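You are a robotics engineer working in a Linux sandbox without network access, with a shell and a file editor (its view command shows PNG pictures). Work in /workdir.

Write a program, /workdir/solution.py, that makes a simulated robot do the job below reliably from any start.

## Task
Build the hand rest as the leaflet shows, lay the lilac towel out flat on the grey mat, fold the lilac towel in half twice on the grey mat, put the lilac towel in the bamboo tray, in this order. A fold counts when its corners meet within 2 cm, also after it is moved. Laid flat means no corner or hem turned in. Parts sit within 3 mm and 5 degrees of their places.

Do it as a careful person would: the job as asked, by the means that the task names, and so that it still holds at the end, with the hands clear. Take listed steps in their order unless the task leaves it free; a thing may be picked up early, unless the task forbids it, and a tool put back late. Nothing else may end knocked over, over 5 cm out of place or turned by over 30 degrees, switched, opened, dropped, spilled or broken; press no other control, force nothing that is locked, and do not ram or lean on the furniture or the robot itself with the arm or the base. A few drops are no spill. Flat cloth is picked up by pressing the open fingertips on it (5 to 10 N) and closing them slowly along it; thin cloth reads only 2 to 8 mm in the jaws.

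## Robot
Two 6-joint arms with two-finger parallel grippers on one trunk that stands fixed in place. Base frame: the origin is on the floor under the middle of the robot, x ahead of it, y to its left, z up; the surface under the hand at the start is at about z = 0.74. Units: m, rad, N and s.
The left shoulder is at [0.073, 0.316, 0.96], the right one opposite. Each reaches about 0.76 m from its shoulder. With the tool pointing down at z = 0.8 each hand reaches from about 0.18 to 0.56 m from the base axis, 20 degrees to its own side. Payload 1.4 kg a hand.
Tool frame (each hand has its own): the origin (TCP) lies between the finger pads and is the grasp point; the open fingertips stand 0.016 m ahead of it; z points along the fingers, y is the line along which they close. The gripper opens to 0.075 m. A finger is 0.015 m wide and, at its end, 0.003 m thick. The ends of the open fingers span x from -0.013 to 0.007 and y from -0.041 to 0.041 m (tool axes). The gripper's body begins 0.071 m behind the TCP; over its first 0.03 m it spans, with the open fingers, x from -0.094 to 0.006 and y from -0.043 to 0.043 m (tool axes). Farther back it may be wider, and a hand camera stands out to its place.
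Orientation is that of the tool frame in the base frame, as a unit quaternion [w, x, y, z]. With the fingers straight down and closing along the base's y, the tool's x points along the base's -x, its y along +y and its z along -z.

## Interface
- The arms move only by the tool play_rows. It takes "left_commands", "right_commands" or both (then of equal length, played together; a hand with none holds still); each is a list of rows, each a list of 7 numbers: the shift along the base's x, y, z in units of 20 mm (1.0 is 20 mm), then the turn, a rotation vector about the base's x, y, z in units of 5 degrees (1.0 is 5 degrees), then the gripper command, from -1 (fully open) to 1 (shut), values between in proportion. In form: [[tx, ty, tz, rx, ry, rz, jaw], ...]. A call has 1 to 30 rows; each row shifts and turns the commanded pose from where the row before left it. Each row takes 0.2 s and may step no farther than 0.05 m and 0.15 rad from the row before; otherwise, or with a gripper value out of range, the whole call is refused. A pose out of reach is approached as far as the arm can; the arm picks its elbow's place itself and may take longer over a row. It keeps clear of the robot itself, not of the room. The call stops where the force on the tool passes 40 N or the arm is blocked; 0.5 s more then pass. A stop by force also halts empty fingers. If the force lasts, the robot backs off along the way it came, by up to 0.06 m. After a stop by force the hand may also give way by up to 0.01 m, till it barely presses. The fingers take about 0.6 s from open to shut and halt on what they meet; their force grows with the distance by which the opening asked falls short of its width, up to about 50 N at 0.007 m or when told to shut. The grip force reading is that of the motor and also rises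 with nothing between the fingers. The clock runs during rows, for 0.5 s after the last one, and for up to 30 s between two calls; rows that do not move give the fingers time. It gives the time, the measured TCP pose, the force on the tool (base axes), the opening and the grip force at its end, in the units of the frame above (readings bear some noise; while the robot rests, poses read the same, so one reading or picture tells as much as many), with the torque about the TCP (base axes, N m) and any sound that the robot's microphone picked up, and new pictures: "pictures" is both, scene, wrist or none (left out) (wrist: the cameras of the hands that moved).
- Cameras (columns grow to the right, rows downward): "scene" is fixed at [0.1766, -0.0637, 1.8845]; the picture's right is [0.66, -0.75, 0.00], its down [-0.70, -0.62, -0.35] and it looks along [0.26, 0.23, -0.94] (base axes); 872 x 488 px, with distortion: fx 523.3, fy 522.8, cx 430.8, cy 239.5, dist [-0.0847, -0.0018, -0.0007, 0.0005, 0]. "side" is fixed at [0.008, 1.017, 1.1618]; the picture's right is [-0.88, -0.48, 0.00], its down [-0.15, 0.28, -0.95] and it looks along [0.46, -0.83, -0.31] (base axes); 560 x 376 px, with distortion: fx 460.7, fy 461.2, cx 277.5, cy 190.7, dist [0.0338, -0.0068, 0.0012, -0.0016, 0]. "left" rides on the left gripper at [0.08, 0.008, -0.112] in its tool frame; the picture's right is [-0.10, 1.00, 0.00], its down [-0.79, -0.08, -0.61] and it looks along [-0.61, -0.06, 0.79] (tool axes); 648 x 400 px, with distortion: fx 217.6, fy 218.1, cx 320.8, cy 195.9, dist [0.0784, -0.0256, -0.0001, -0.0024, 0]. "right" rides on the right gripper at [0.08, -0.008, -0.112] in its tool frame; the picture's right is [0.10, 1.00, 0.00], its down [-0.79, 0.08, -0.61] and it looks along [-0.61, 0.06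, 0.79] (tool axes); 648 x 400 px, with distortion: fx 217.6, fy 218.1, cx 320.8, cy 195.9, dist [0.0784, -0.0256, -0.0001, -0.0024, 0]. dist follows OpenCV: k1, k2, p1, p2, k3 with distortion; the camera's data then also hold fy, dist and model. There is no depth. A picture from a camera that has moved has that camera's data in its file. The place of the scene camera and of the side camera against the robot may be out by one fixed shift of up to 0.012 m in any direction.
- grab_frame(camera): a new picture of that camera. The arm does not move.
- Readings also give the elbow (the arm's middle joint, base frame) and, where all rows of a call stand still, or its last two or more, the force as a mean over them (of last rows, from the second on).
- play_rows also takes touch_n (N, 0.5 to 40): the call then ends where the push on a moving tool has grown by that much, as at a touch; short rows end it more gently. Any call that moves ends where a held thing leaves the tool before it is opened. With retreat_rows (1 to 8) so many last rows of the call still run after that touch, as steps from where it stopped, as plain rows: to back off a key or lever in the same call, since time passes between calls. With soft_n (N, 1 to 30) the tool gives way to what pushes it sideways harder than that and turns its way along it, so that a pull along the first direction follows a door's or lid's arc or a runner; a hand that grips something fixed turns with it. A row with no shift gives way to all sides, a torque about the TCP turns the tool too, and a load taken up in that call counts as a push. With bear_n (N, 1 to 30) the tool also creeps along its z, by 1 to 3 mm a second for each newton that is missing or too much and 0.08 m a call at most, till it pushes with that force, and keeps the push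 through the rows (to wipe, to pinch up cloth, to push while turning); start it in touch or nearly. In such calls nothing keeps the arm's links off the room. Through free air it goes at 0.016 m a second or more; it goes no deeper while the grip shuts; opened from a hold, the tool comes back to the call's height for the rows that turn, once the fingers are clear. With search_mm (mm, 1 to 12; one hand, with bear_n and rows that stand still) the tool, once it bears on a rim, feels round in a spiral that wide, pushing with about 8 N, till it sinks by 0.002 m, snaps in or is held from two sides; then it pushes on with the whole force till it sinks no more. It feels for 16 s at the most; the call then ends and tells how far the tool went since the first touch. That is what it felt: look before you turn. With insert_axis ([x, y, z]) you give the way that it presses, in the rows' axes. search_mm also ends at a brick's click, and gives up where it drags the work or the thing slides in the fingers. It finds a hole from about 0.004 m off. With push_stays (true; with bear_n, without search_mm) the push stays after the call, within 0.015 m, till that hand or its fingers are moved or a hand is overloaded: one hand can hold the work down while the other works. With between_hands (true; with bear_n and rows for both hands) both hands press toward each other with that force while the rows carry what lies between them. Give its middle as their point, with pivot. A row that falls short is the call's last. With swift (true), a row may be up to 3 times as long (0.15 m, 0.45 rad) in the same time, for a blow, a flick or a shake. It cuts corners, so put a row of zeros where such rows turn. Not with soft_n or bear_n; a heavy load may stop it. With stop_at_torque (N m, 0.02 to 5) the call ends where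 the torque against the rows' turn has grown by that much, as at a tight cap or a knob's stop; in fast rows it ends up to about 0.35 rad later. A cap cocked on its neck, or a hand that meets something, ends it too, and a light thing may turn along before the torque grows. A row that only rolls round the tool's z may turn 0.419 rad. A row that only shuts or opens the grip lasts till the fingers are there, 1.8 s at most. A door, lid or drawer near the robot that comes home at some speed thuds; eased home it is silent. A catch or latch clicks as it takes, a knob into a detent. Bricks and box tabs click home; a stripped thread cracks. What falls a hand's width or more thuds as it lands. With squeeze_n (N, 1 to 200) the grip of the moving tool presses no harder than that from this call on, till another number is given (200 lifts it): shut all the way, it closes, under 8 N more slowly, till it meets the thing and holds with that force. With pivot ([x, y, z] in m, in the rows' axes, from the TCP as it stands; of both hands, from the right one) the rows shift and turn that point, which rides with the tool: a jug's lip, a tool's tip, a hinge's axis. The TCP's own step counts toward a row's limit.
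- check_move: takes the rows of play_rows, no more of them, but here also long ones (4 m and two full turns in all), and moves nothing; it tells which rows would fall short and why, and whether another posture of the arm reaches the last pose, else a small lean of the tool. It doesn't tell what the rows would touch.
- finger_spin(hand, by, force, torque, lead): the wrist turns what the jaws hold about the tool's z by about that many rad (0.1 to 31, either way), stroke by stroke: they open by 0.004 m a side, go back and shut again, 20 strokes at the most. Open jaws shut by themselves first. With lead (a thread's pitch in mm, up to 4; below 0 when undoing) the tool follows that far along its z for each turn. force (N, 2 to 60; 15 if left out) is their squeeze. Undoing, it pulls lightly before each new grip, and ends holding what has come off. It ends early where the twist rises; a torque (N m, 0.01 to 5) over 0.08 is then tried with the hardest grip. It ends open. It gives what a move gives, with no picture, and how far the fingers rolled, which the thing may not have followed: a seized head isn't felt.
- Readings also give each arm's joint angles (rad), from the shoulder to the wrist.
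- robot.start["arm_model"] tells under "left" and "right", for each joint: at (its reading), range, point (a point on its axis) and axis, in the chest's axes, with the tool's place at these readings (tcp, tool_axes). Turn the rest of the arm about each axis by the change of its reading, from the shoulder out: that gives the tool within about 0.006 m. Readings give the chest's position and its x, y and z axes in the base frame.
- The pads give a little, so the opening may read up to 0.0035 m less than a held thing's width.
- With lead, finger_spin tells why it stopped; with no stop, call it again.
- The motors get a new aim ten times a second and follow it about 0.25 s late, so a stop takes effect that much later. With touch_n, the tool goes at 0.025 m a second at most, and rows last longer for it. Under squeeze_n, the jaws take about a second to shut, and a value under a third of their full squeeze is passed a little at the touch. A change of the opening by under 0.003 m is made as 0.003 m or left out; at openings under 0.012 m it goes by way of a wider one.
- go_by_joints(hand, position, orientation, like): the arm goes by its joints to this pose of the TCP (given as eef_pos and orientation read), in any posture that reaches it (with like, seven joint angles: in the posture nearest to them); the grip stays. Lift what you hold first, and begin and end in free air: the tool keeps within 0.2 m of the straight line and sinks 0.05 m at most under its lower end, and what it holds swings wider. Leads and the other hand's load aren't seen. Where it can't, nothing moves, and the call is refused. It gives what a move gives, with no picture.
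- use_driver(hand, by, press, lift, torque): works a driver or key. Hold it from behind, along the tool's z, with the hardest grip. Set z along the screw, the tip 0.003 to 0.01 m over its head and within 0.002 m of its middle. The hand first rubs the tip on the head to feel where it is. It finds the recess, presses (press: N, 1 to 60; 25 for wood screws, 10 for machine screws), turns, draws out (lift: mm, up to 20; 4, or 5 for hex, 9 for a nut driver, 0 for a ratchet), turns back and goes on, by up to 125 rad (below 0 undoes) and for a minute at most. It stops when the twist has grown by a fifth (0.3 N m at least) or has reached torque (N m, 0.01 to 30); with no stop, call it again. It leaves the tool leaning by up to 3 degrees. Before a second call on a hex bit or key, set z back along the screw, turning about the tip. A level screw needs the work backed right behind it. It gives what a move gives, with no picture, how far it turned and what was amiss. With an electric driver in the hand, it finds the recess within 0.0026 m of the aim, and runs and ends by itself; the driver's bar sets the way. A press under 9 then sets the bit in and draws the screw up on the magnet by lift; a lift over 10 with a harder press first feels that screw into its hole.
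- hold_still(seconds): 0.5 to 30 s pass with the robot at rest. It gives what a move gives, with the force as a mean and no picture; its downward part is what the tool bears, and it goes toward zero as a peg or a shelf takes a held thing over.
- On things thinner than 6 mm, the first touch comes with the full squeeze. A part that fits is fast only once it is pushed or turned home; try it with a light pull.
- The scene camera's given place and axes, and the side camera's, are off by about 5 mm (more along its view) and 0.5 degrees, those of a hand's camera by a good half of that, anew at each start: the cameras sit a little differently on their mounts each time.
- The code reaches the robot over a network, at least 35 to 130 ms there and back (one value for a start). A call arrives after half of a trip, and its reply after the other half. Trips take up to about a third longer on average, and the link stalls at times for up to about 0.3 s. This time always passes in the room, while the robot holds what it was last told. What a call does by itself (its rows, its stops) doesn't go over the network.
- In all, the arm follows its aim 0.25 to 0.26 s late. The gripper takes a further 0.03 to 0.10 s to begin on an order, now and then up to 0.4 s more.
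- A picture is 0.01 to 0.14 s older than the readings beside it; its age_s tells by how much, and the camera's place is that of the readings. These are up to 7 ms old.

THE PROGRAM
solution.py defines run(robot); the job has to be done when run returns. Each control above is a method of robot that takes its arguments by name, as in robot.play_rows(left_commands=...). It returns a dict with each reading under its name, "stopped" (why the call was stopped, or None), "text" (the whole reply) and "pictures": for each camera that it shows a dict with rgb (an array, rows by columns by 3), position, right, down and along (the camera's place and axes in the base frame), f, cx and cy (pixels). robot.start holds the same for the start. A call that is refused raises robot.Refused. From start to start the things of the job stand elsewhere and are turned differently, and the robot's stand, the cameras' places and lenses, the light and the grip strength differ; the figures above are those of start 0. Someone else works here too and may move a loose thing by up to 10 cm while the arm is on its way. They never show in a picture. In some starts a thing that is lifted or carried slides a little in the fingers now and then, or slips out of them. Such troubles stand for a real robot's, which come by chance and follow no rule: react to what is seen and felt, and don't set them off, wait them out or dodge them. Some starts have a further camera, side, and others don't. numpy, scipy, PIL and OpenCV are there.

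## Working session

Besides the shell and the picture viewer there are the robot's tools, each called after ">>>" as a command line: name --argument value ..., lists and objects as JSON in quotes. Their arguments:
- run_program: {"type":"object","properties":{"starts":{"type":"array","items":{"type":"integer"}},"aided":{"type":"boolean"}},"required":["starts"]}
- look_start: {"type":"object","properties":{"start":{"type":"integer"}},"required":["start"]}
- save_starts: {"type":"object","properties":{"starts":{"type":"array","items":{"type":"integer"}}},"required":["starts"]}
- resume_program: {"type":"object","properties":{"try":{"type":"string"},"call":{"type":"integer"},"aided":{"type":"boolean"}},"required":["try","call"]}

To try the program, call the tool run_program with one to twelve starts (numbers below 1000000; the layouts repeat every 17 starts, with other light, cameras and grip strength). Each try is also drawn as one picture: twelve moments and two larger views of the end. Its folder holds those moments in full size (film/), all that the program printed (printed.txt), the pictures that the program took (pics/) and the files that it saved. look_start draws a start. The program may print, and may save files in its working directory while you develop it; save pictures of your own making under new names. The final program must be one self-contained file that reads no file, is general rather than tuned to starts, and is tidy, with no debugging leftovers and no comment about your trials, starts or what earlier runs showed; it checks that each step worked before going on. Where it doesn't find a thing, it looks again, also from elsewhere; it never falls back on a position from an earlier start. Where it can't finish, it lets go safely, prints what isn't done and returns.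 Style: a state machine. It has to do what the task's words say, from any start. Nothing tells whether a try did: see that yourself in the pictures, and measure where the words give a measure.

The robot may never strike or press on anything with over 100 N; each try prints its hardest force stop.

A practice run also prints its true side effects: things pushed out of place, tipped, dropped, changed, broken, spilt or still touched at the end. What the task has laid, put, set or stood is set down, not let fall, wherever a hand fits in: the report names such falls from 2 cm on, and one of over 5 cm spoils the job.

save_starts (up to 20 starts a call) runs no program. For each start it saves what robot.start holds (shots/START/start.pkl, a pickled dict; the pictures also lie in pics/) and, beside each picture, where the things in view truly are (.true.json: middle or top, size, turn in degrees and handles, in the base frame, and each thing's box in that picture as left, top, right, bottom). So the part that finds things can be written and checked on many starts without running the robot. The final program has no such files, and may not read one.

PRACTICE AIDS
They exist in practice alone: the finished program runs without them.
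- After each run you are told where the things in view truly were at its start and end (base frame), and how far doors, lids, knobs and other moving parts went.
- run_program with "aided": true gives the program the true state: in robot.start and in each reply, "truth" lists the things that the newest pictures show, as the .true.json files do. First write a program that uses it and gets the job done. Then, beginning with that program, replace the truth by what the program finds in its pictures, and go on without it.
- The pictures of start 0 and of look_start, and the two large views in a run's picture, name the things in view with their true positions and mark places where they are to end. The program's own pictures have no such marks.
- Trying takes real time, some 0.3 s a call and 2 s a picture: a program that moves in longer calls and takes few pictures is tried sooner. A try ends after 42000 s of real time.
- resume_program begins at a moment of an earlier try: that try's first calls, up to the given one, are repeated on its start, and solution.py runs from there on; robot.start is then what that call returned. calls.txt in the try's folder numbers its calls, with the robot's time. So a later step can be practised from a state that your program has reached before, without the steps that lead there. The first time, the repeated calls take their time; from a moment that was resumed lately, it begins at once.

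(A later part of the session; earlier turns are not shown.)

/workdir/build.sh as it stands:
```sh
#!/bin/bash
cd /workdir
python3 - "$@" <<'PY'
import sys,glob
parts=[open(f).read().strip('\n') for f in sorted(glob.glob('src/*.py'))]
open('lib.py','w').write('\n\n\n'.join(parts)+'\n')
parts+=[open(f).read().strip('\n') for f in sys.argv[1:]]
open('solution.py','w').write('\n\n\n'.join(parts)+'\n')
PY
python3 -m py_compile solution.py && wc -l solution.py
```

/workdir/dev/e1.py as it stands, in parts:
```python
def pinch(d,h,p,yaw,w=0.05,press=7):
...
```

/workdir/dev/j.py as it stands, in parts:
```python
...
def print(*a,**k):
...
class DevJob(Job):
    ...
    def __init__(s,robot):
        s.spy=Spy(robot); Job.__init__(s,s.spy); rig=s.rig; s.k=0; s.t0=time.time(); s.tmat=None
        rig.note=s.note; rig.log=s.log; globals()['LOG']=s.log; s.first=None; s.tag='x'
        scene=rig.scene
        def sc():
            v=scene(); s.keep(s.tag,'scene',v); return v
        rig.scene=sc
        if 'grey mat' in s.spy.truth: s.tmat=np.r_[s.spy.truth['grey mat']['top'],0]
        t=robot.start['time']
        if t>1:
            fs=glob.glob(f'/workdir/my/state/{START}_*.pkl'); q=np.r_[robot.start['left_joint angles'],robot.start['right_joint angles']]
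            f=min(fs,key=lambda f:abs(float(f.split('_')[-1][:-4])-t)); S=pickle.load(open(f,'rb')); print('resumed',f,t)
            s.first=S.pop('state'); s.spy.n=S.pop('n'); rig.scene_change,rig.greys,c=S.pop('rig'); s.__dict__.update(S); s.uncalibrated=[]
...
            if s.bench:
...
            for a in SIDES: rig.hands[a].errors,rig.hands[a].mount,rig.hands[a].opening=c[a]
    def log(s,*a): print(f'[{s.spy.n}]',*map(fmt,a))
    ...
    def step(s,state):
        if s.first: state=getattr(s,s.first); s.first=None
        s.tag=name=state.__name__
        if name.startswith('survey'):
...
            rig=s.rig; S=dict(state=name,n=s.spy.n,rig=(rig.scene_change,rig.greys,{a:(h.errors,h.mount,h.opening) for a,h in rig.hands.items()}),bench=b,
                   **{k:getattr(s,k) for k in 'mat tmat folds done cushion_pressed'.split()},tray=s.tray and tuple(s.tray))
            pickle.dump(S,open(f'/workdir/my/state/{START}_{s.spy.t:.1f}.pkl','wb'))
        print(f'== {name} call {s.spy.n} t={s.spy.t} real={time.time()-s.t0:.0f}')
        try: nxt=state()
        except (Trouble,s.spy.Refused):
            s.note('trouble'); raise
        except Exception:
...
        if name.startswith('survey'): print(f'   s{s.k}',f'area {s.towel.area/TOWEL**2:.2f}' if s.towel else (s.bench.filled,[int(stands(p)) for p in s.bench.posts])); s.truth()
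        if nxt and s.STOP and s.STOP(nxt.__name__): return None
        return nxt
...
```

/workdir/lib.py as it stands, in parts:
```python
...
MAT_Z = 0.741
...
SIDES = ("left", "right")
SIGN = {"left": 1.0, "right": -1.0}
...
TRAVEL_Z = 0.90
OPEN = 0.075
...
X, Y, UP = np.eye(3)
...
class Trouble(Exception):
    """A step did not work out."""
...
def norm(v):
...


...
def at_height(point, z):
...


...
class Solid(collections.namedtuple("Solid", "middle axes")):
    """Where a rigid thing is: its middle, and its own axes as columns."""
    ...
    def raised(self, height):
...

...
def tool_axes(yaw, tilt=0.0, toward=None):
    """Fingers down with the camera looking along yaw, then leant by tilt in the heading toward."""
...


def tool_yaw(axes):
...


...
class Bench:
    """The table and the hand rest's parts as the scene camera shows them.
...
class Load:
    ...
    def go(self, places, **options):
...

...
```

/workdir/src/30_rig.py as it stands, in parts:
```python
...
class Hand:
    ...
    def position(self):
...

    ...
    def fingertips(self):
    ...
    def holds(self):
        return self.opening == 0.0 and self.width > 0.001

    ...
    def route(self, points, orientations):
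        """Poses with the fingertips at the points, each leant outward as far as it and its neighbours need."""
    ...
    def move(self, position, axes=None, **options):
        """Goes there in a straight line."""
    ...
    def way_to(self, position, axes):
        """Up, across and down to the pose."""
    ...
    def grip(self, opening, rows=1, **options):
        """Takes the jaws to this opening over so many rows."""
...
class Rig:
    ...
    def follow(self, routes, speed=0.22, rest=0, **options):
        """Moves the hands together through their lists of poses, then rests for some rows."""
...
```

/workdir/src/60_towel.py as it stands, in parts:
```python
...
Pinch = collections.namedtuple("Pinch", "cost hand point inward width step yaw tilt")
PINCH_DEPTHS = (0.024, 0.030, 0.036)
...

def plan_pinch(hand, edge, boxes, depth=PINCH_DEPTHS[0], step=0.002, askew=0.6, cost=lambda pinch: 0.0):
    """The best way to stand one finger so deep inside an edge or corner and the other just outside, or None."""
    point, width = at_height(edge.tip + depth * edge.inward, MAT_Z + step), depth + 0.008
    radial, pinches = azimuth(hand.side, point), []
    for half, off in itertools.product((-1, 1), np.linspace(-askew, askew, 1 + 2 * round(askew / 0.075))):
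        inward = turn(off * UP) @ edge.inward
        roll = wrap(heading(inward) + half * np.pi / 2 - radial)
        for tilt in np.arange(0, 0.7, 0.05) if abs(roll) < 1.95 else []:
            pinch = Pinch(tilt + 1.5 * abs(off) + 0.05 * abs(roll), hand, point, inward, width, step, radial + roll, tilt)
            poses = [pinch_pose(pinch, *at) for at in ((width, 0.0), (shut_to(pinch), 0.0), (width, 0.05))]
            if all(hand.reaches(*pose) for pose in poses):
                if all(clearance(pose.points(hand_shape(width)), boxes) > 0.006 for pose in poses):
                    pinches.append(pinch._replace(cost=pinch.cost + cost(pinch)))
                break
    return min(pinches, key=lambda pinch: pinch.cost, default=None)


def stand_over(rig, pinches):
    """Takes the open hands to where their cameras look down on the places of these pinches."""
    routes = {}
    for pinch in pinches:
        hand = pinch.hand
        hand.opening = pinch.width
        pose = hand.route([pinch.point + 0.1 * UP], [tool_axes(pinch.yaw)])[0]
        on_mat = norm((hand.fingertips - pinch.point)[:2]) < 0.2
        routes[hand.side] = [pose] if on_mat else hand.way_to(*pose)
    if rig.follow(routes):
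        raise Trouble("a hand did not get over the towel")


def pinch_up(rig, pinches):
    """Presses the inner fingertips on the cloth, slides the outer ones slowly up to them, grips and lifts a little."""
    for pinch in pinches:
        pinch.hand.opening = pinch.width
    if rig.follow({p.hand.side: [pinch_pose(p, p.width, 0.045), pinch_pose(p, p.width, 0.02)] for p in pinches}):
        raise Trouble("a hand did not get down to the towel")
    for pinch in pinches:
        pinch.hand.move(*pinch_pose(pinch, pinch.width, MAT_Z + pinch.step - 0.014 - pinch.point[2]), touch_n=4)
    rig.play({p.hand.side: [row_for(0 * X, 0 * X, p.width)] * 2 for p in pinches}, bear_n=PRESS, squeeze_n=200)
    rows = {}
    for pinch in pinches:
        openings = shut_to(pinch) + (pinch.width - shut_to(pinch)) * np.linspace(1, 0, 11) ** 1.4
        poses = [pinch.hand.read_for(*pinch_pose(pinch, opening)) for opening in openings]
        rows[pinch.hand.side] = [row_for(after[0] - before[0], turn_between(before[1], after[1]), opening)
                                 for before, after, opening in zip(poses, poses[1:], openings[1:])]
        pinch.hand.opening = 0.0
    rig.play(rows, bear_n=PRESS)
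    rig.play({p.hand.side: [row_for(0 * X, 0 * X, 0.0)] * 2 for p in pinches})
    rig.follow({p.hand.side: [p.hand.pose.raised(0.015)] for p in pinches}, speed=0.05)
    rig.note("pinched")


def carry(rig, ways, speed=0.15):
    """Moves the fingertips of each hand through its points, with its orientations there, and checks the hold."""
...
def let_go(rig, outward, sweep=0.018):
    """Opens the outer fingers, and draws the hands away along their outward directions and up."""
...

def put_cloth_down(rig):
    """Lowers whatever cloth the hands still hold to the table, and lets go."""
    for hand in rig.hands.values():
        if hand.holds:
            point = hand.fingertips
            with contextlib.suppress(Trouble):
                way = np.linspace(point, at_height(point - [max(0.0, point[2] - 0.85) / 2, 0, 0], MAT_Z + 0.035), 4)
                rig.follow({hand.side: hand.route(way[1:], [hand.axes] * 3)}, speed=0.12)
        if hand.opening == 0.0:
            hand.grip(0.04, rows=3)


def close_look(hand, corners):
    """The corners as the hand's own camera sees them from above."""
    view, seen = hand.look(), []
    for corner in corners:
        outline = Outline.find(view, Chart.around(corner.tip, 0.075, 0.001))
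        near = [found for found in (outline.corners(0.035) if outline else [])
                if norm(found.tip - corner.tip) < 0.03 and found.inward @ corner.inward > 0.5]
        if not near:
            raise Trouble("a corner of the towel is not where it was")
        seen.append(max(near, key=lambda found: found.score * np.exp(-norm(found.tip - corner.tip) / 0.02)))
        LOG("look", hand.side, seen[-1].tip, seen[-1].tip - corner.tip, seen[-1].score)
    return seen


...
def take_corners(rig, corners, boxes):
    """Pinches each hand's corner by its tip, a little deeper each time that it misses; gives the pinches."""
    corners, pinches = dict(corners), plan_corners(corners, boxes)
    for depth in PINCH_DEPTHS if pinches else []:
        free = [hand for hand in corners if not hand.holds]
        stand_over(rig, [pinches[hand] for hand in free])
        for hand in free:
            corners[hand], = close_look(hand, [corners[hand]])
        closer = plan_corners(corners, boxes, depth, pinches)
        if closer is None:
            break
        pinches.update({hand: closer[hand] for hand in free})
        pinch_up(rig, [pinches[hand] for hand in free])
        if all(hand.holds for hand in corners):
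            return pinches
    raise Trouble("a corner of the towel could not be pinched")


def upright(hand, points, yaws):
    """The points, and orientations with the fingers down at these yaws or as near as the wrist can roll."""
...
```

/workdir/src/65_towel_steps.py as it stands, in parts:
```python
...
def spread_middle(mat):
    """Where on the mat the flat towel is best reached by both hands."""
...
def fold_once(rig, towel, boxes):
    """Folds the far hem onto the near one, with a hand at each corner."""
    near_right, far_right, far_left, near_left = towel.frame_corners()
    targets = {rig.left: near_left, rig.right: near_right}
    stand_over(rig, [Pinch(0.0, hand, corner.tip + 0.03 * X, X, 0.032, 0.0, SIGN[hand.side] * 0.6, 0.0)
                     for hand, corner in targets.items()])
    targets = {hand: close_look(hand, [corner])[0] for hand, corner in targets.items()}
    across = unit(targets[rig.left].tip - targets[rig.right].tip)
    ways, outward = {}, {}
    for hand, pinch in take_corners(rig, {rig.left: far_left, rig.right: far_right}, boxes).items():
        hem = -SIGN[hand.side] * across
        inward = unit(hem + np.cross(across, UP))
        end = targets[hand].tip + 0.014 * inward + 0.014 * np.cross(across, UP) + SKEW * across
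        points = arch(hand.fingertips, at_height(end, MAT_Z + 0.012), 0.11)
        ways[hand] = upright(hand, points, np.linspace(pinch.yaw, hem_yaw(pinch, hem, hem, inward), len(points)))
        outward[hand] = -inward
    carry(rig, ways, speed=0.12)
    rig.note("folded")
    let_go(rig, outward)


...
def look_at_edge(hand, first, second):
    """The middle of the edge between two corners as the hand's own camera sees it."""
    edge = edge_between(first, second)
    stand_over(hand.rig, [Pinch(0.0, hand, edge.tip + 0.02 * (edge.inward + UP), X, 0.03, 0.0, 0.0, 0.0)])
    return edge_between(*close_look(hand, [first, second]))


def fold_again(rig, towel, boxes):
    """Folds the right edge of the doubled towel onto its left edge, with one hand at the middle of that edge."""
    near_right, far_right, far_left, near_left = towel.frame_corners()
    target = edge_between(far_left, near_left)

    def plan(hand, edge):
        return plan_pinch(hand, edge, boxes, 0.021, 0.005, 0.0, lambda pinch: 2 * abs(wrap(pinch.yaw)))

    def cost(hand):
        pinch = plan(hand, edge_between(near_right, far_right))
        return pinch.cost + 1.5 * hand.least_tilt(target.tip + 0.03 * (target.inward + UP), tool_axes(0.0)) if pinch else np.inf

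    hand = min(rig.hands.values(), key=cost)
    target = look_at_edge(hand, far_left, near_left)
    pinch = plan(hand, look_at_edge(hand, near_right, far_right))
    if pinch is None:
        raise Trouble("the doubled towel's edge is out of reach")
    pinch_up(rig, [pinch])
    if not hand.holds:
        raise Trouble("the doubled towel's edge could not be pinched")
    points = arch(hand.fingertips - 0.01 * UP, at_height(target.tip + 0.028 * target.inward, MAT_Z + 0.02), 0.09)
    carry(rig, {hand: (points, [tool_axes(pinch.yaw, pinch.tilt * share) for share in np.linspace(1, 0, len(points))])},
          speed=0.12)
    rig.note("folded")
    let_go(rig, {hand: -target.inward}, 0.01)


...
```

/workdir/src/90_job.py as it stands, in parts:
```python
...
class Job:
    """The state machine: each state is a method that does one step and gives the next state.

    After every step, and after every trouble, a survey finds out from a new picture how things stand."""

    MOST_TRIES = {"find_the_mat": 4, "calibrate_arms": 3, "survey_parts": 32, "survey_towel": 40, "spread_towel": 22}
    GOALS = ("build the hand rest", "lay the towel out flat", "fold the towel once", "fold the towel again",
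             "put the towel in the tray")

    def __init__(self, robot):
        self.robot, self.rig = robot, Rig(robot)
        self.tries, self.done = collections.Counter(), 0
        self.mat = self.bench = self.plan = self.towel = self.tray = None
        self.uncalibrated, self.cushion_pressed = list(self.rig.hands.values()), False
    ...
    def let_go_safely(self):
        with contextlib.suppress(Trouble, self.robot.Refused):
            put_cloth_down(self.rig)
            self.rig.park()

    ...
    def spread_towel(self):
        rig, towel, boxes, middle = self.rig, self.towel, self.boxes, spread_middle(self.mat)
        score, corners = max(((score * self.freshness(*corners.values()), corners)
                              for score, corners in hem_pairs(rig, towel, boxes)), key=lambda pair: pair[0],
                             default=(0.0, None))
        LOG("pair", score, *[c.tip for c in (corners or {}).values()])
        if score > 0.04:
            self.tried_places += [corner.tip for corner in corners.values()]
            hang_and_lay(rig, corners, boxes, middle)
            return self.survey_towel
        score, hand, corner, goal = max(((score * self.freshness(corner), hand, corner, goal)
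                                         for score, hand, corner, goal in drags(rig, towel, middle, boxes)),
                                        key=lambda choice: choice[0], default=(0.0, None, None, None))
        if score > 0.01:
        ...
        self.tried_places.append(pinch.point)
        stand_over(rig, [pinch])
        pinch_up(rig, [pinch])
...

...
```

```bash
cd /workdir && python3 - <<'E'
s=open('dev/j.py').read()
s=s.replace('''            b=copy.copy(s.bench)
            if b: b.view=b.colours=b.chart=b.off_mat=b.bare=b.table=None
''','''            b=s.bench and dict(foot=s.bench.foot and tuple(s.bench.foot),cushion=s.bench.cushion and tuple(s.bench.cushion),filled=s.bench.filled)
''')
s=s.replace("'mat tmat tray folds done cushion_pressed'.split()})","'mat tmat folds done cushion_pressed'.split()},tray=s.tray and tuple(s.tray))")
s=s.replace("            for a in SIDES: rig.hands[a].errors,","""            s.tray=s.tray and Solid(*s.tray)
            if s.bench:
                b=s.bench; s.bench=B=Bench.__new__(Bench); B.foot=b['foot'] and Solid(*b['foot']); B.cushion=b['cushion'] and Solid(*b['cushion']); B.filled=b['filled']; B.posts=[]
            for a in SIDES: rig.hands[a].errors,""")
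s=s.replace("""        except Exception:
            print(traceback.format_exc()); raise
""","""        except Exception:
            print('CRASH',traceback.format_exc()); return None
""")
open('dev/j.py','w').write(s)
E
rm -rf my/state/* runs/033_*; ./build.sh dev/j.py
```

```text
2293 solution.py
```

>>> run_program --starts '[7]' --aided true

```text
start 7: the program ran to its end; ended at 1328 s after 713 calls; force stops 0; side effects: none; picture: runs/034_start7/film.png
truly, at the start (base frame, m): hand rest foot middle [0.443, 0.247, 0.749], turned -165.0 degrees; wrist cushion middle [0.509, 0.427, 0.76], turned 13.0 degrees; gold post middle [0.282, 0.334, 0.772], turned 173.0 degrees; gold post middle [0.312, 0.422, 0.772], turned 31.0 degrees; gold post middle [0.301, 0.253, 0.772], turned -93.0 degrees; lilac towel middle [0.416, -0.357, 0.761], its own corners [[0.507, -0.294, 0.743], [0.453, -0.402, 0.743], [0.451, -0.466, 0.748], [0.314, -0.263, 0.75]], 32% lying open; grey mat top [0.462, 0.0, 0.741], turned -90.0 degrees; tray top [0.627, -0.33, 0.745], turned -90.0 degrees
truly, at the end (base frame, m): hand rest foot middle [0.448, 0.313, 0.749], turned 180.0 degrees; wrist cushion middle [0.449, 0.313, 0.821], turned -1.0 degrees; gold post middle [0.448, 0.312, 0.779], turned 162.0 degrees; gold post middle [0.378, 0.313, 0.779], turned 8.0 degrees; gold post middle [0.518, 0.312, 0.779], turned -67.0 degrees; lilac towel middle [0.393, -0.095, 0.754], its own corners [[0.399, -0.12, 0.744], [0.249, -0.102, 0.752], [0.262, -0.068, 0.746], [0.387, -0.166, 0.744]], 35% lying open; grey mat top [0.462, 0.0, 0.741], turned -90.0 degrees; tray top [0.627, -0.33, 0.745], turned -90.0 degrees
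```

```bash
cd /workdir && awk '/survey_towel/{p=1} p' runs/034_start7/log.txt | grep -v "tray 0\|^== survey" | cut -c1-170 | head -70; cat > dev/sv.sh <<'E'
#!/bin/bash
# sv.sh RUNDIR first count cols size : towel surveys
cd /workdir; python3 dev/t_o.py $4 $5 $(ls runs/$1/s*_survey_towel_scene.pkl | tail -n +$2 | head -$3)
E
chmod +x dev/sv.sh; cat dev/t_o.py
```

```text
   s28 area 0.31
     T open 0.32 (514 -295 743) (459 -403 743) (457 -467 748) (321 -263 750) gaps 
== spread_towel call 209 t=304.2 real=332
[209] pair 0
[209] drag 0.537 right (323 -269 745) (427 170 741)
[211] look right (322 -262 745) (-1 7 0) 0.816
[218] pinched s29 r p=(334 -281 756) w=2.5
     T open 0.32 (514 -295 743) (459 -403 743) (456 -468 747) (334 -276 763) gaps 
[220] dragged s30 r p=(427 168 750) w=2.3
     T open 0.96 (573 -75 745) (335 -232 743) (212 23 695) (429 163 759) gaps 
   s31 area 0.97
     T open 0.96 (573 -73 745) (335 -230 743) (211 26 697) (432 183 752) gaps 
== spread_towel call 225 t=335.2 real=387
[225] pair 0.295 (433 185 745) (573 -73 745)
[227] look left (435 187 745) (3 2 0) 0.732
[228] look right (576 -74 745) (3 -2 0) 0.927
[237] pinched s33 l p=(430 165 752) w=2.3 r p=(557 -66 753) w=2.1
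     T open 0.95 (557 -66 753) (335 -230 743) (211 26 697) (428 168 762) gaps 
[240] trouble s35 l p=(656 112 1060) w=2.3 r p=(654 -150 1061) w=0.8
     T open 0.13 (655 -147 1060) (669 -160 778) (677 135 782) (647 115 1066) gaps 
spread towel: the towel slipped out of the fingers
== recover call 240 t=358.9 real=450
   s36 area 0.30
     T open 0.29 (713 -234 780) (657 -224 754) (656 45 749) (759 -120 746) gaps 
== spread_towel call 246 t=374.4 real=486
[246] pair 0
[246] drag 0.0584 left (654 46 745) (291 103 741)
[248] look left (659 50 745) (5 4 0) 0.158
[255] pinched s37 l p=(661 27 752) w=1.7
     T open 0.29 (713 -234 780) (657 -224 754) (650 29 751) (759 -120 746) gaps 
[257] dragged s38 l p=(293 102 749) w=1.3
     T open 0.32 (560 13 757) (558 5 744) (289 94 755) (507 98 747) gaps 
[261] rectangle (197 165 257 147) 0.0241 -0.18
   s39 area 0.33
     T open 0.33 (560 12 757) (558 5 744) (279 104 750) (507 98 747) gaps 
== spread_towel call 261 t=404.4 real=555
[261] pair 0
[261] drag 0.355 left (464 107 745) (285 96 741)
[263] look left (466 111 745) (2 4 0) 0.754
[270] pinched s40 l p=(477 91 755) w=2.7
     T open 0.32 (560 13 757) (558 5 744) (279 104 750) (507 98 746) gaps 
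[273] dragged s41 l p=(287 94 751) w=2.7
     T open 0.38 (401 48 744) (537 -87 744) (417 -29 744) (307 111 745) gaps 
   s42 area 0.43
     T open 0.41 (401 48 744) (542 -98 744) (417 -29 744) (309 111 745) gaps 
== spread_towel call 277 t=435.5 real=627
[277] pair 0
[277] drag 0.234 right (548 -115 745) (621 -62 741)
[279] look right (557 -98 745) (9 18 0) 0.364
   !stop 283 stopped in row 10 (right hand): the held thing left the tool; the commanded pose is now the measured one
[286] pinched s43 r p=(540 -90 758) w=2.5
     T open 0.41 (401 48 744) (544 -102 745) (417 -29 744) (308 112 745) gaps 
[289] dragged s44 r p=(620 -62 752) w=2.3
     T open 0.44 (429 -20 769) (633 -76 753) (442 -50 744) (310 99 744) gaps 
[293] rectangle (136 375 172 276) 0.0531 1.01
   s45 area 0.48
     T open 0.46 (434 -17 771) (639 -86 746) (442 -50 744) (310 99 744) gaps 
== spread_towel call 293 t=469.1 real=682
[293] pair 0
[293] drag 0.2 right (313 96 745) (291 103 741)
[295] look right (310 104 745) (-2 8 0) 0.519
[302] pinched s46 r p=(329 90 750) w=2.3
     T open 0.46 (434 -17 771) (639 -86 746) (442 -50 744) (318 81 749) gaps 
[305] dragged s47 r p=(291 104 751) w=2.3
     T open 0.48 (395 -4 744) (626 -89 744) (412 -33 744) (280 95 751) gaps 
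[309] rectangle (131 388 165 309) 0.0465 1.05
   s48 area 0.50
     T open 0.48 (395 -4 744) (626 -89 744) (412 -33 744) (276 98 744) gaps 
== spread_towel call 309 t=503.2 real=759
[309] pair 0
from vis import *
ims=[]
for f in sys.argv[3:]:
    v,tw,mat,tmat=load(f)
    if v.grey is None: v.grey=mat_colour([v],mat)
    ch=Chart(mat[:2]+[-0.3,-0.5],mat[:2]+[0.3,0.25],0.002); o=Outline.find(v,ch)
    im=show(v,ch,o,int(sys.argv[2]),marks=placed(np.array(tw['own_corners'])-tmat[:3],mat) if tw else [],tag=f.split('/')[-2].replace('start','')+' '+os.path.basename(f)[:-10]+(f" {tw['lies_open']}" if tw else '')+(f' a{o.area/TOWEL**2:.2f}' if o else ''))
    ims.append(im[:int(im.shape[0]*0.8)])
sheet(ims,int(sys.argv[1]))
```

```bash
cd /workdir && dev/sv.sh 034_start7 1 24 6 330; grep -h "pinched\|dragged\|trouble\|hang\|laid" runs/034_start7/log.txt | grep -o "w=[0-9.-]*" | sort | uniq -c | tr '\n' ' '; grep "^spread" runs/034_start7/log.txt | sort | uniq -c; grep -h "_width" runs/0[0-2]*/texts.txt | grep -o "width: -\?0.000[0-9]*\|width: 0.0$" | sort | uniq -c | tr '\n' ' '
```

```text
      5 w=0.0       1 w=0.8       1 w=1.3       1 w=1.7       1 w=1.9       6 w=2.1      13 w=2.3      11 w=2.5       3 w=2.7       3 w=2.9       3 w=3.2       4 w=3.4       3 w=3.6       2 w=4.0       1 w=4.2       1 w=4.8       1 w=6.7       1 spread towel: a corner of the towel is not where it was
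      2 spread towel: the towel slipped out of the fingers
     39 width: 0.0 
```

View /workdir/my/a.png

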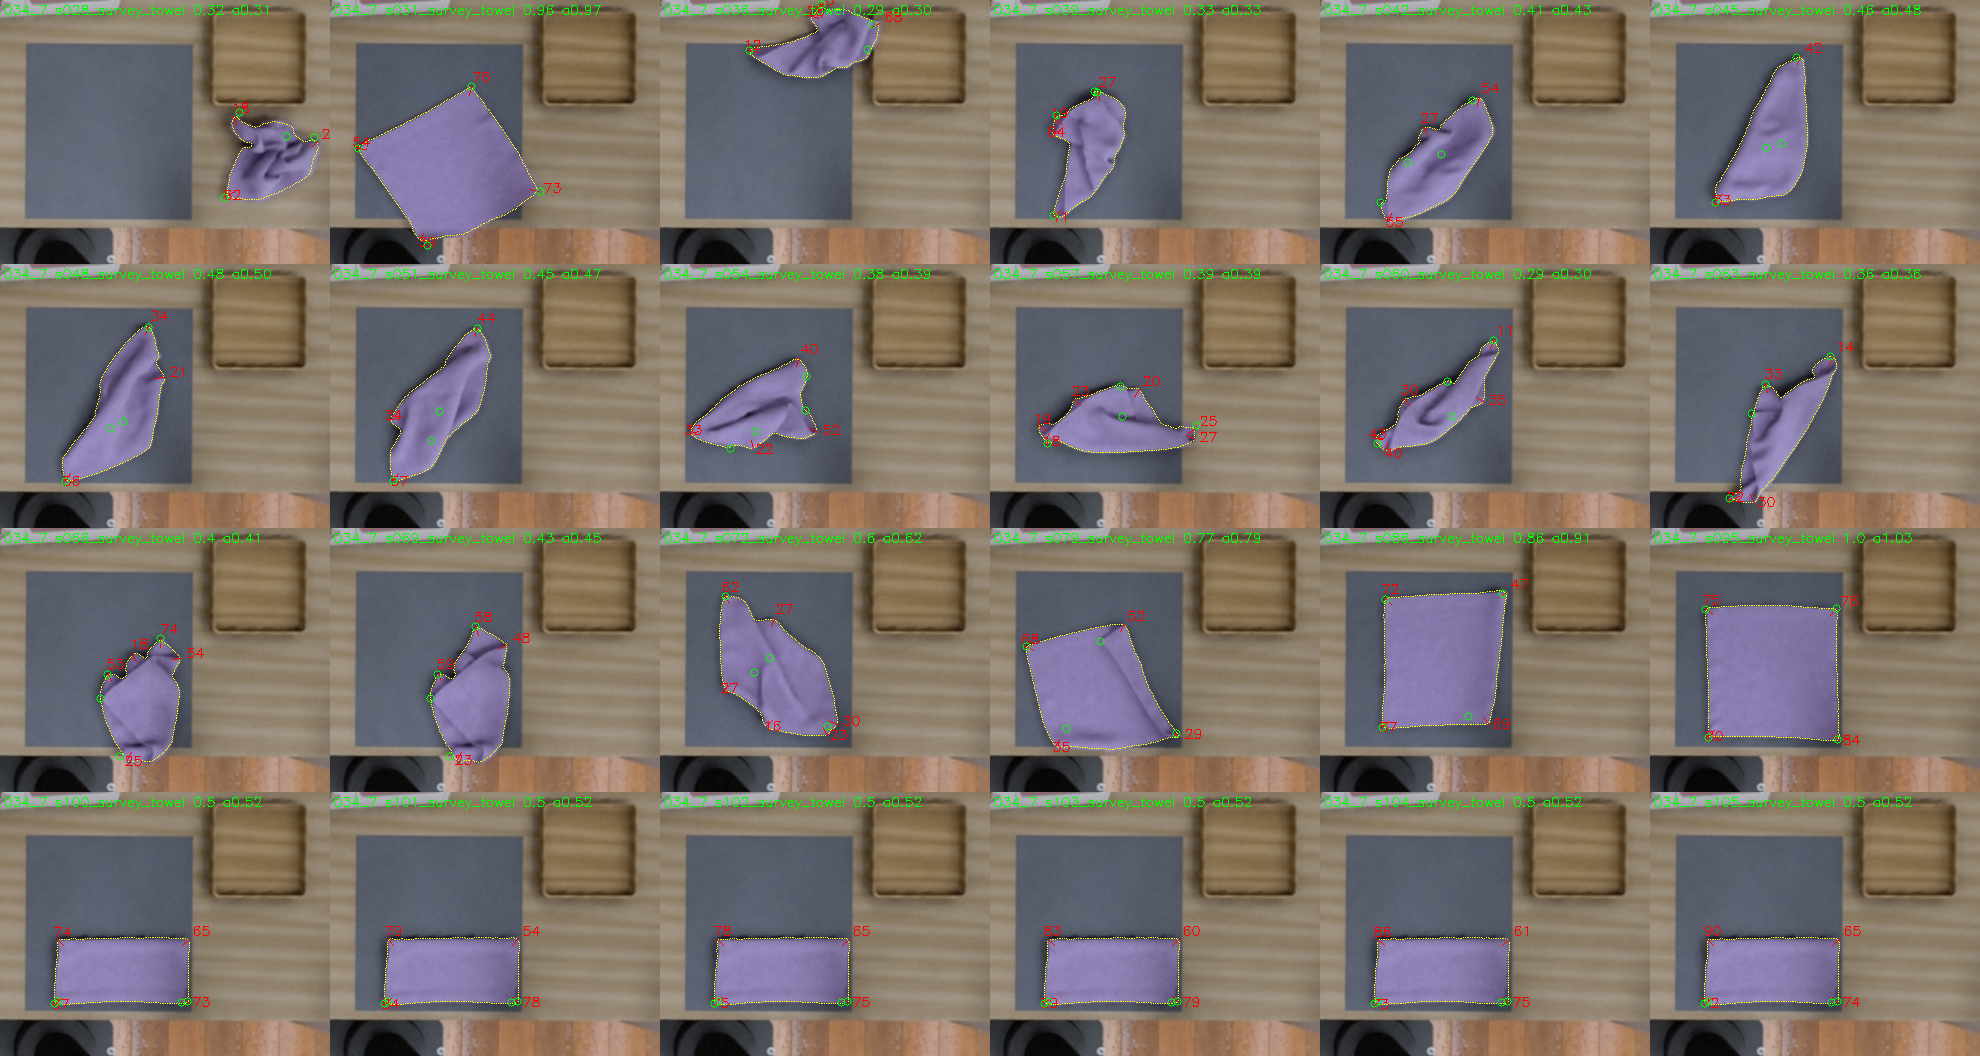

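```bash
cd /workdir && awk '/== first_fold/{p=1} p' runs/034_start7/log.txt | grep -v "tray 0" | cut -c1-170 | head -32; grep -v "^ \|^\[\|^==" runs/034_start7/log.txt | sort | uniq -c; awk '/== first_fold/{p=1} p' runs/034_start7/log.txt | grep "^==" | awk '{printf "%s ",$2}'
```

```text
== first_fold call 515 t=893.4 real=1664
[517] look left (298 117 745) (-0 4 -0) 0.814
[518] look right (291 -181 745) (3 -0 -0) 0.823
[520] look left (588 122 745) (-5 0 -0) 0.906
[521] look right (588 -177 745) (-1 -2 -0) 0.906
[530] pinched s97 l p=(578 104 755) w=2.1 r p=(573 -160 751) w=2.1
     T open 0.99 (294 115 750) (578 105 755) (573 -162 752) (289 -178 755) gaps [284, 393, 293, 268, 404, 283]
[533] folded s99 l p=(325 111 754) w=2.1 r p=(317 -160 756) w=2.1
     T open 0.49 (294 116 746) (324 111 755) (318 -161 757) (292 -180 754) gaps [30, 278, 296, 272, 292, 31]
== survey_towel call 535 t=923.5 real=1741
[538] rectangle (148 298 145 305) 0.00402 -0.0152
   s100 area 0.52
     T open 0.5 (294 116 744) (288 123 748) (292 -164 756) (292 -179 752) gaps [9, 280, 295, 287, 302, 15]
== second_fold call 538 t=932.4 real=1747
[540] look right (443 121 745) (8 5 -0) 0.859
[540] look right (287 128 745) (-3 2 -0) 0.798
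[542] look right (293 -180 745) (2 -1 -0) 0.844
[542] trouble s100
     T open 0.5 (294 116 744) (288 123 748) (292 -164 756) (292 -179 752) gaps [9, 280, 295, 287, 302, 15]
second fold: a corner of the towel is not where it was
== recover call 542 t=943.2 real=1754
== survey_towel call 543 t=947.4 real=1756
[544] rectangle (148 298 145 305) 0.00389 -0.014
   s101 area 0.52
     T open 0.5 (294 116 744) (288 123 748) (292 -164 756) (292 -179 752) gaps [9, 280, 295, 287, 302, 15]
== second_fold call 544 t=947.4 real=1757
[546] look right (444 121 745) (9 5 -0) 0.832
[546] look right (289 128 745) (-2 3 -0) 0.794
[548] look right (294 -180 745) (3 0 -0) 0.906
[548] trouble s101
     T open 0.5 (294 116 744) (288 123 748) (292 -164 756) (292 -179 752) gaps [9, 280, 295, 287, 302, 15]
second fold: a corner of the towel is not where it was
      1 Not done: lay the towel out flat, fold the towel once, fold the towel again, put the towel in the tray
      2 fit post: the post is not in the hand
      8 put away: a corner of the towel is not where it was
      9 second fold: a corner of the towel is not where it was
      1 spread towel: a corner of the towel is not where it was
      2 spread towel: the towel slipped out of the fingers
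first_fold survey_towel second_fold recover survey_towel second_fold recover survey_towel second_fold recover survey_towel second_fold recover survey_towel second_fold recover survey_towel second_fold recover survey_towel second_fold recover survey_towel second_fold recover survey_towel second_fold recover survey_towel second_fold survey_towel put_away recover survey_towel put_away recover survey_towel put_away recover survey_towel put_away recover survey_towel put_away recover survey_towel put_away recover survey_towel put_away recover survey_towel put_away recover survey_towel put_away survey_towel spread_towel survey_towel spread_towel survey_towel spread_towel recover 
```

```bash
cd /workdir && grep -v "tray 0" runs/034_start7/log.txt > /tmp/l; n=$(grep -n "== second_fold" /tmp/l | tail -1 | cut -d: -f1); sed -n "$n,+13p" /tmp/l | cut -c1-170;  n=$(grep -n "== put_away" /tmp/l | tail -1 | cut -d: -f1); sed -n "$n,+17p" /tmp/l | cut -c1-170; grep -B7 "^fit post" /tmp/l | cut -c1-200
```

```text
== second_fold call 592 t=1068.0 real=1842
[594] look right (444 121 745) (9 5 -0) 0.876
[594] look right (288 128 745) (-2 3 -0) 0.789
[596] look right (293 -179 745) (2 1 -0) 0.853
[596] look right (444 -175 745) (4 7 -0) 0.745
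[603] pinched s110 r p=(367 -159 759) w=4.2
     T open 0.49 (294 116 744) (287 123 748) (291 -163 762) (297 -176 761) gaps [9, 279, 292, 286, 299, 14]
[605] folded s111 r p=(366 98 764) w=4.2
     T open 0.26 (294 116 744) (287 123 748) (296 118 772) (301 107 781) gaps [9, 2, 11, 10, 21, 12]
== survey_towel call 607 t=1097.0 real=1890
[609] rectangle (147 156 146 162) 0.00541 0.0439
   s112 area 0.27
     T open 0.27 (294 116 744) (287 123 748) (293 122 757) (294 113 765) gaps [9, 6, 2, 6, 12, 9]
== put_away call 609 t=1103.4 real=1894
== put_away call 641 t=1198.2 real=1960
[643] look right (297 -34 745) (5 1 -0) 0.909
[643] look right (449 -20 745) (9 10 -0) 0.498
[650] pinched s121 r p=(374 8 772) w=3.2
     T open 0.25 (294 116 744) (287 124 748) (293 122 757) (295 108 765) gaps [10, 6, 8, 6, 17, 14]
[654] over s123 r p=(635 -256 938) w=2.9
     T open 0.16 (542 -222 793) (588 -153 744) (619 -148 744) (576 -224 814) gaps [83, 106, 34, 31, 71, 86]
[656] down s124 r p=(636 -382 766) w=2.9
     T open 0.36 (535 -289 771) (599 -157 744) (654 -159 744) (575 -265 773) gaps [147, 176, 47, 55, 110, 131]
== survey_towel call 658 t=1230.2 real=2035
   s125 area 0.38
     T open 0.38 (535 -288 771) (599 -157 744) (654 -159 744) (575 -265 773) gaps 
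== spread_towel call 660 t=1234.6 real=2039
[660] pair 0
[660] drag 0.388 right (597 -158 745) (334 141 741)
[662] look right (600 -156 745) (3 2 0) 0.905
[669] pinched s126 r p=(608 -179 749) w=2.5
     T open 0.37 (535 -288 771) (603 -177 750) (655 -159 744) (575 -266 773) gaps 
== fit_post call 65 t=104.4 real=97
[67] post <314.0 253.4 772.6 | -0.0 0.0 -0.0> plan(from <311.4 253.1 772.5 | 0.0 0.0 -10.6> to <527.6 311.6 780.1 | 0.0 0.0 1.4> lift 0.035 cost 0.00 w 0.021)
[72] took s5 l p=(311 254 777) w=21.0
     T st foot(458 312 749)y180t0 cushion(520 426 760)y13t0 (292 334 772)t0 (323 422 772)t0 (312 253 773)t0
   !stop 74 stopped in row 1 (left hand): the held thing left the tool; the commanded pose is now the measured one
[76] trouble s5
     T st foot(458 312 749)y180t0 cushion(520 426 760)y13t0 (292 334 772)t0 (323 422 772)t0 (312 254 773)t0
fit post: the post is not in the hand
--
== fit_post call 78 t=124.3 real=117
[80] post <314.6 254.0 772.6 | -0.0 0.0 -0.0> plan(from <311.4 253.1 772.5 | 0.0 0.0 -10.6> to <527.5 311.6 780.1 | 0.0 0.0 1.4> lift 0.035 cost 0.00 w 0.021)
[85] took s7 l p=(312 256 777) w=20.8
     T st foot(458 312 749)y180t0 cushion(520 426 760)y13t0 (292 334 772)t0 (323 422 772)t0 (312 254 773)t0
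   !stop 87 stopped in row 5 (left hand): the held thing left the tool; the commanded pose is now the measured one
[89] trouble s7
     T st foot(458 312 749)y180t0 cushion(520 426 760)y13t0 (292 334 772)t0 (323 422 772)t0 (372 264 773)t5
fit post: the post is not in the hand
```

```bash
cd /workdir && python3 - <<'E'
def sub(f,pairs):
    s=open(f).read()
    for a,b in pairs:
        assert a in s,(f,a)
        s=s.replace(a,b)
    open(f,'w').write(s)
def between(f,a,b,new):
    s=open(f).read(); i=s.index(a); j=s.index(b,i) if b else len(s); open(f,'w').write(s[:i]+new+s[j:])
open('/workdir/dev/ed.py','w').write('''def sub(f,*pairs):
    f='/workdir/'+f; s=open(f).read()
    for a,b in zip(pairs[::2],pairs[1::2]):
        assert a in s,(f,a)
        s=s.replace(a,b)
    open(f,'w').write(s)
def between(f,a,b,new):
    f='/workdir/'+f; s=open(f).read(); i=s.index(a); j=s.index(b,i+1) if b else len(s); open(f,'w').write(s[:i]+new+s[j:])
''')
sub('src/30_rig.py',[('self.width > 0.001','self.width > 0.0003')])
between('src/60_towel.py','def stand_over','def pinch_up','''def stand_over(rig, places):
    """Takes each open hand to where its camera looks down on a point, with the given yaw."""
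    routes = {}
    for hand, (point, yaw) in places.items():
        hand.opening = OPEN
        pose = hand.route([at_height(point, MAT_Z + 0.1)], [tool_axes(yaw)])[0]
        is_near = norm((hand.fingertips - point)[:2]) < 0.33 and hand.position[2] < TRAVEL_Z
        routes[hand.side] = [pose] if is_near else hand.way_to(*pose)
    if rig.follow(routes):
        raise Trouble("a hand did not get over the towel")


''')
between('src/60_towel.py','def put_cloth_down','def close_look','''def put_cloth_down(rig, middle):
    """Lays whatever cloth the hands still hold down across this place on the mat, and lets go."""
    holding = [hand for hand in rig.hands.values() if hand.holds and hand.fingertips[2] > MAT_Z + 0.05]
    if holding:
        start = np.mean([hand.fingertips for hand in holding], 0)
        shift = at_height(middle - 0.12 * X, MAT_Z + 0.02) - start
        with contextlib.suppress(Trouble):
            carry(rig, {hand: upright(hand, hand.fingertips + np.linspace(0 * X, shift, 7)[1:], tool_yaw(hand.axes))
                        for hand in holding})
    for hand in rig.hands.values():
        if hand.opening == 0.0:
            hand.grip(0.04, rows=3)


''')
sub('src/60_towel.py',[("stand_over(rig, [pinches[hand] for hand in free])","stand_over(rig, {hand: (pinches[hand].point, pinches[hand].yaw) for hand in free})"),
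 ("def plan_pinch(hand, edge, boxes, depth=PINCH_DEPTHS[0], step=0.002, askew=0.6, cost=lambda pinch: 0.0):","def plan_pinch(hand, edge, boxes, depth=PINCH_DEPTHS[0], step=0.002, askew=0.6, cost=lambda pinch: 0.0):"),
 ("MAT_Z + step), depth + 0.008","MAT_Z + step), depth + 0.008 + step / 2")])
sub('src/65_towel_steps.py',[('''    stand_over(rig, [Pinch(0.0, hand, corner.tip + 0.03 * X, X, 0.032, 0.0, SIGN[hand.side] * 0.6, 0.0)
                     for hand, corner in targets.items()])
''','''    stand_over(rig, {hand: (corner.tip + 0.03 * X, SIGN[hand.side] * 0.6) for hand, corner in targets.items()})
'''),
("stand_over(hand.rig, [Pinch(0.0, hand, edge.tip + 0.02 * (edge.inward + UP), X, 0.03, 0.0, 0.0, 0.0)])","stand_over(hand.rig, {hand: (edge.tip, 0.0)})"),
('''    if not hand.holds:
        raise Trouble("the folded towel could not be pinched")
''','''    if hand.width < 0.0048:
        hand.move(*hand.pose.raised(-0.012))
        let_go(rig, {hand: -pinch.inward}, 0.01)
        raise Trouble("the fingers did not get all layers of the folded towel")
''')])
sub('src/90_job.py',[("stand_over(rig, [pinch])","stand_over(rig, {pinch.hand: (pinch.point, pinch.yaw)})"),
("            put_cloth_down(self.rig)\n","            if self.done:\n                put_cloth_down(self.rig, spread_middle(self.mat))\n"),
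('"spread_towel": 22}','"spread_towel": 10, "put_away": 4}')])
E
./build.sh dev/j.py; cat > dev/s_t.py <<'E'
import sys,glob,re
for d in sorted(glob.glob(f'/workdir/runs/{sys.argv[1]}_start*'),key=lambda d:int(d.split('start')[1])):
    L=open(d+'/log.txt').read().split('\n'); out=[]; st=None; ws=[]
    for i,l in enumerate(L):
        if l.startswith('== '):
            st=l.split()[1]; call=l.split()[3]; t=l.split()[4]
            a={'move_cushion_aside':'C','place_foot':'F','stand_post':'S','fit_post':'p','fit_cushion':'c','first_fold':'F1','second_fold':'F2','put_away':'TRAY','check_tray':'CHECK','calibrate_arms':'k'}.get(st)
            if a: out.append(a)
        elif re.match(r'\[\d+\] (drag|ridge) ',l): out.append(l.split()[1]+l.split()[3 if 'drag' in l else 2][0])
        elif re.match(r'\[\d+\] hang ',l): out.append('hang')
        elif 'pinched' in l and st=='put_away' and 'w=' in l: out.append('w'+l.split('w=')[1])
        elif re.match(r'   s\d+ area',l):
            n=L[i+1]; m=re.search(r'open ([\d.]+)',n); g=re.search(r'gaps \[(.*)\]',n); x=f"@{call}:{m.group(1) if m else l.split()[2]}"
            if g:
                g=sorted(map(int,g.group(1).split(','))); x+=f'g{g[-1] if g[-1]<120 else g[1]}'
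            out.append(x)
        elif l and l[0] not in ' [' : out.append('!('+l.split(': ')[-1][:44]+')')
    print(d.split('_')[-1][5:],t,' '.join(out))
E
```

```text
2296 solution.py
```

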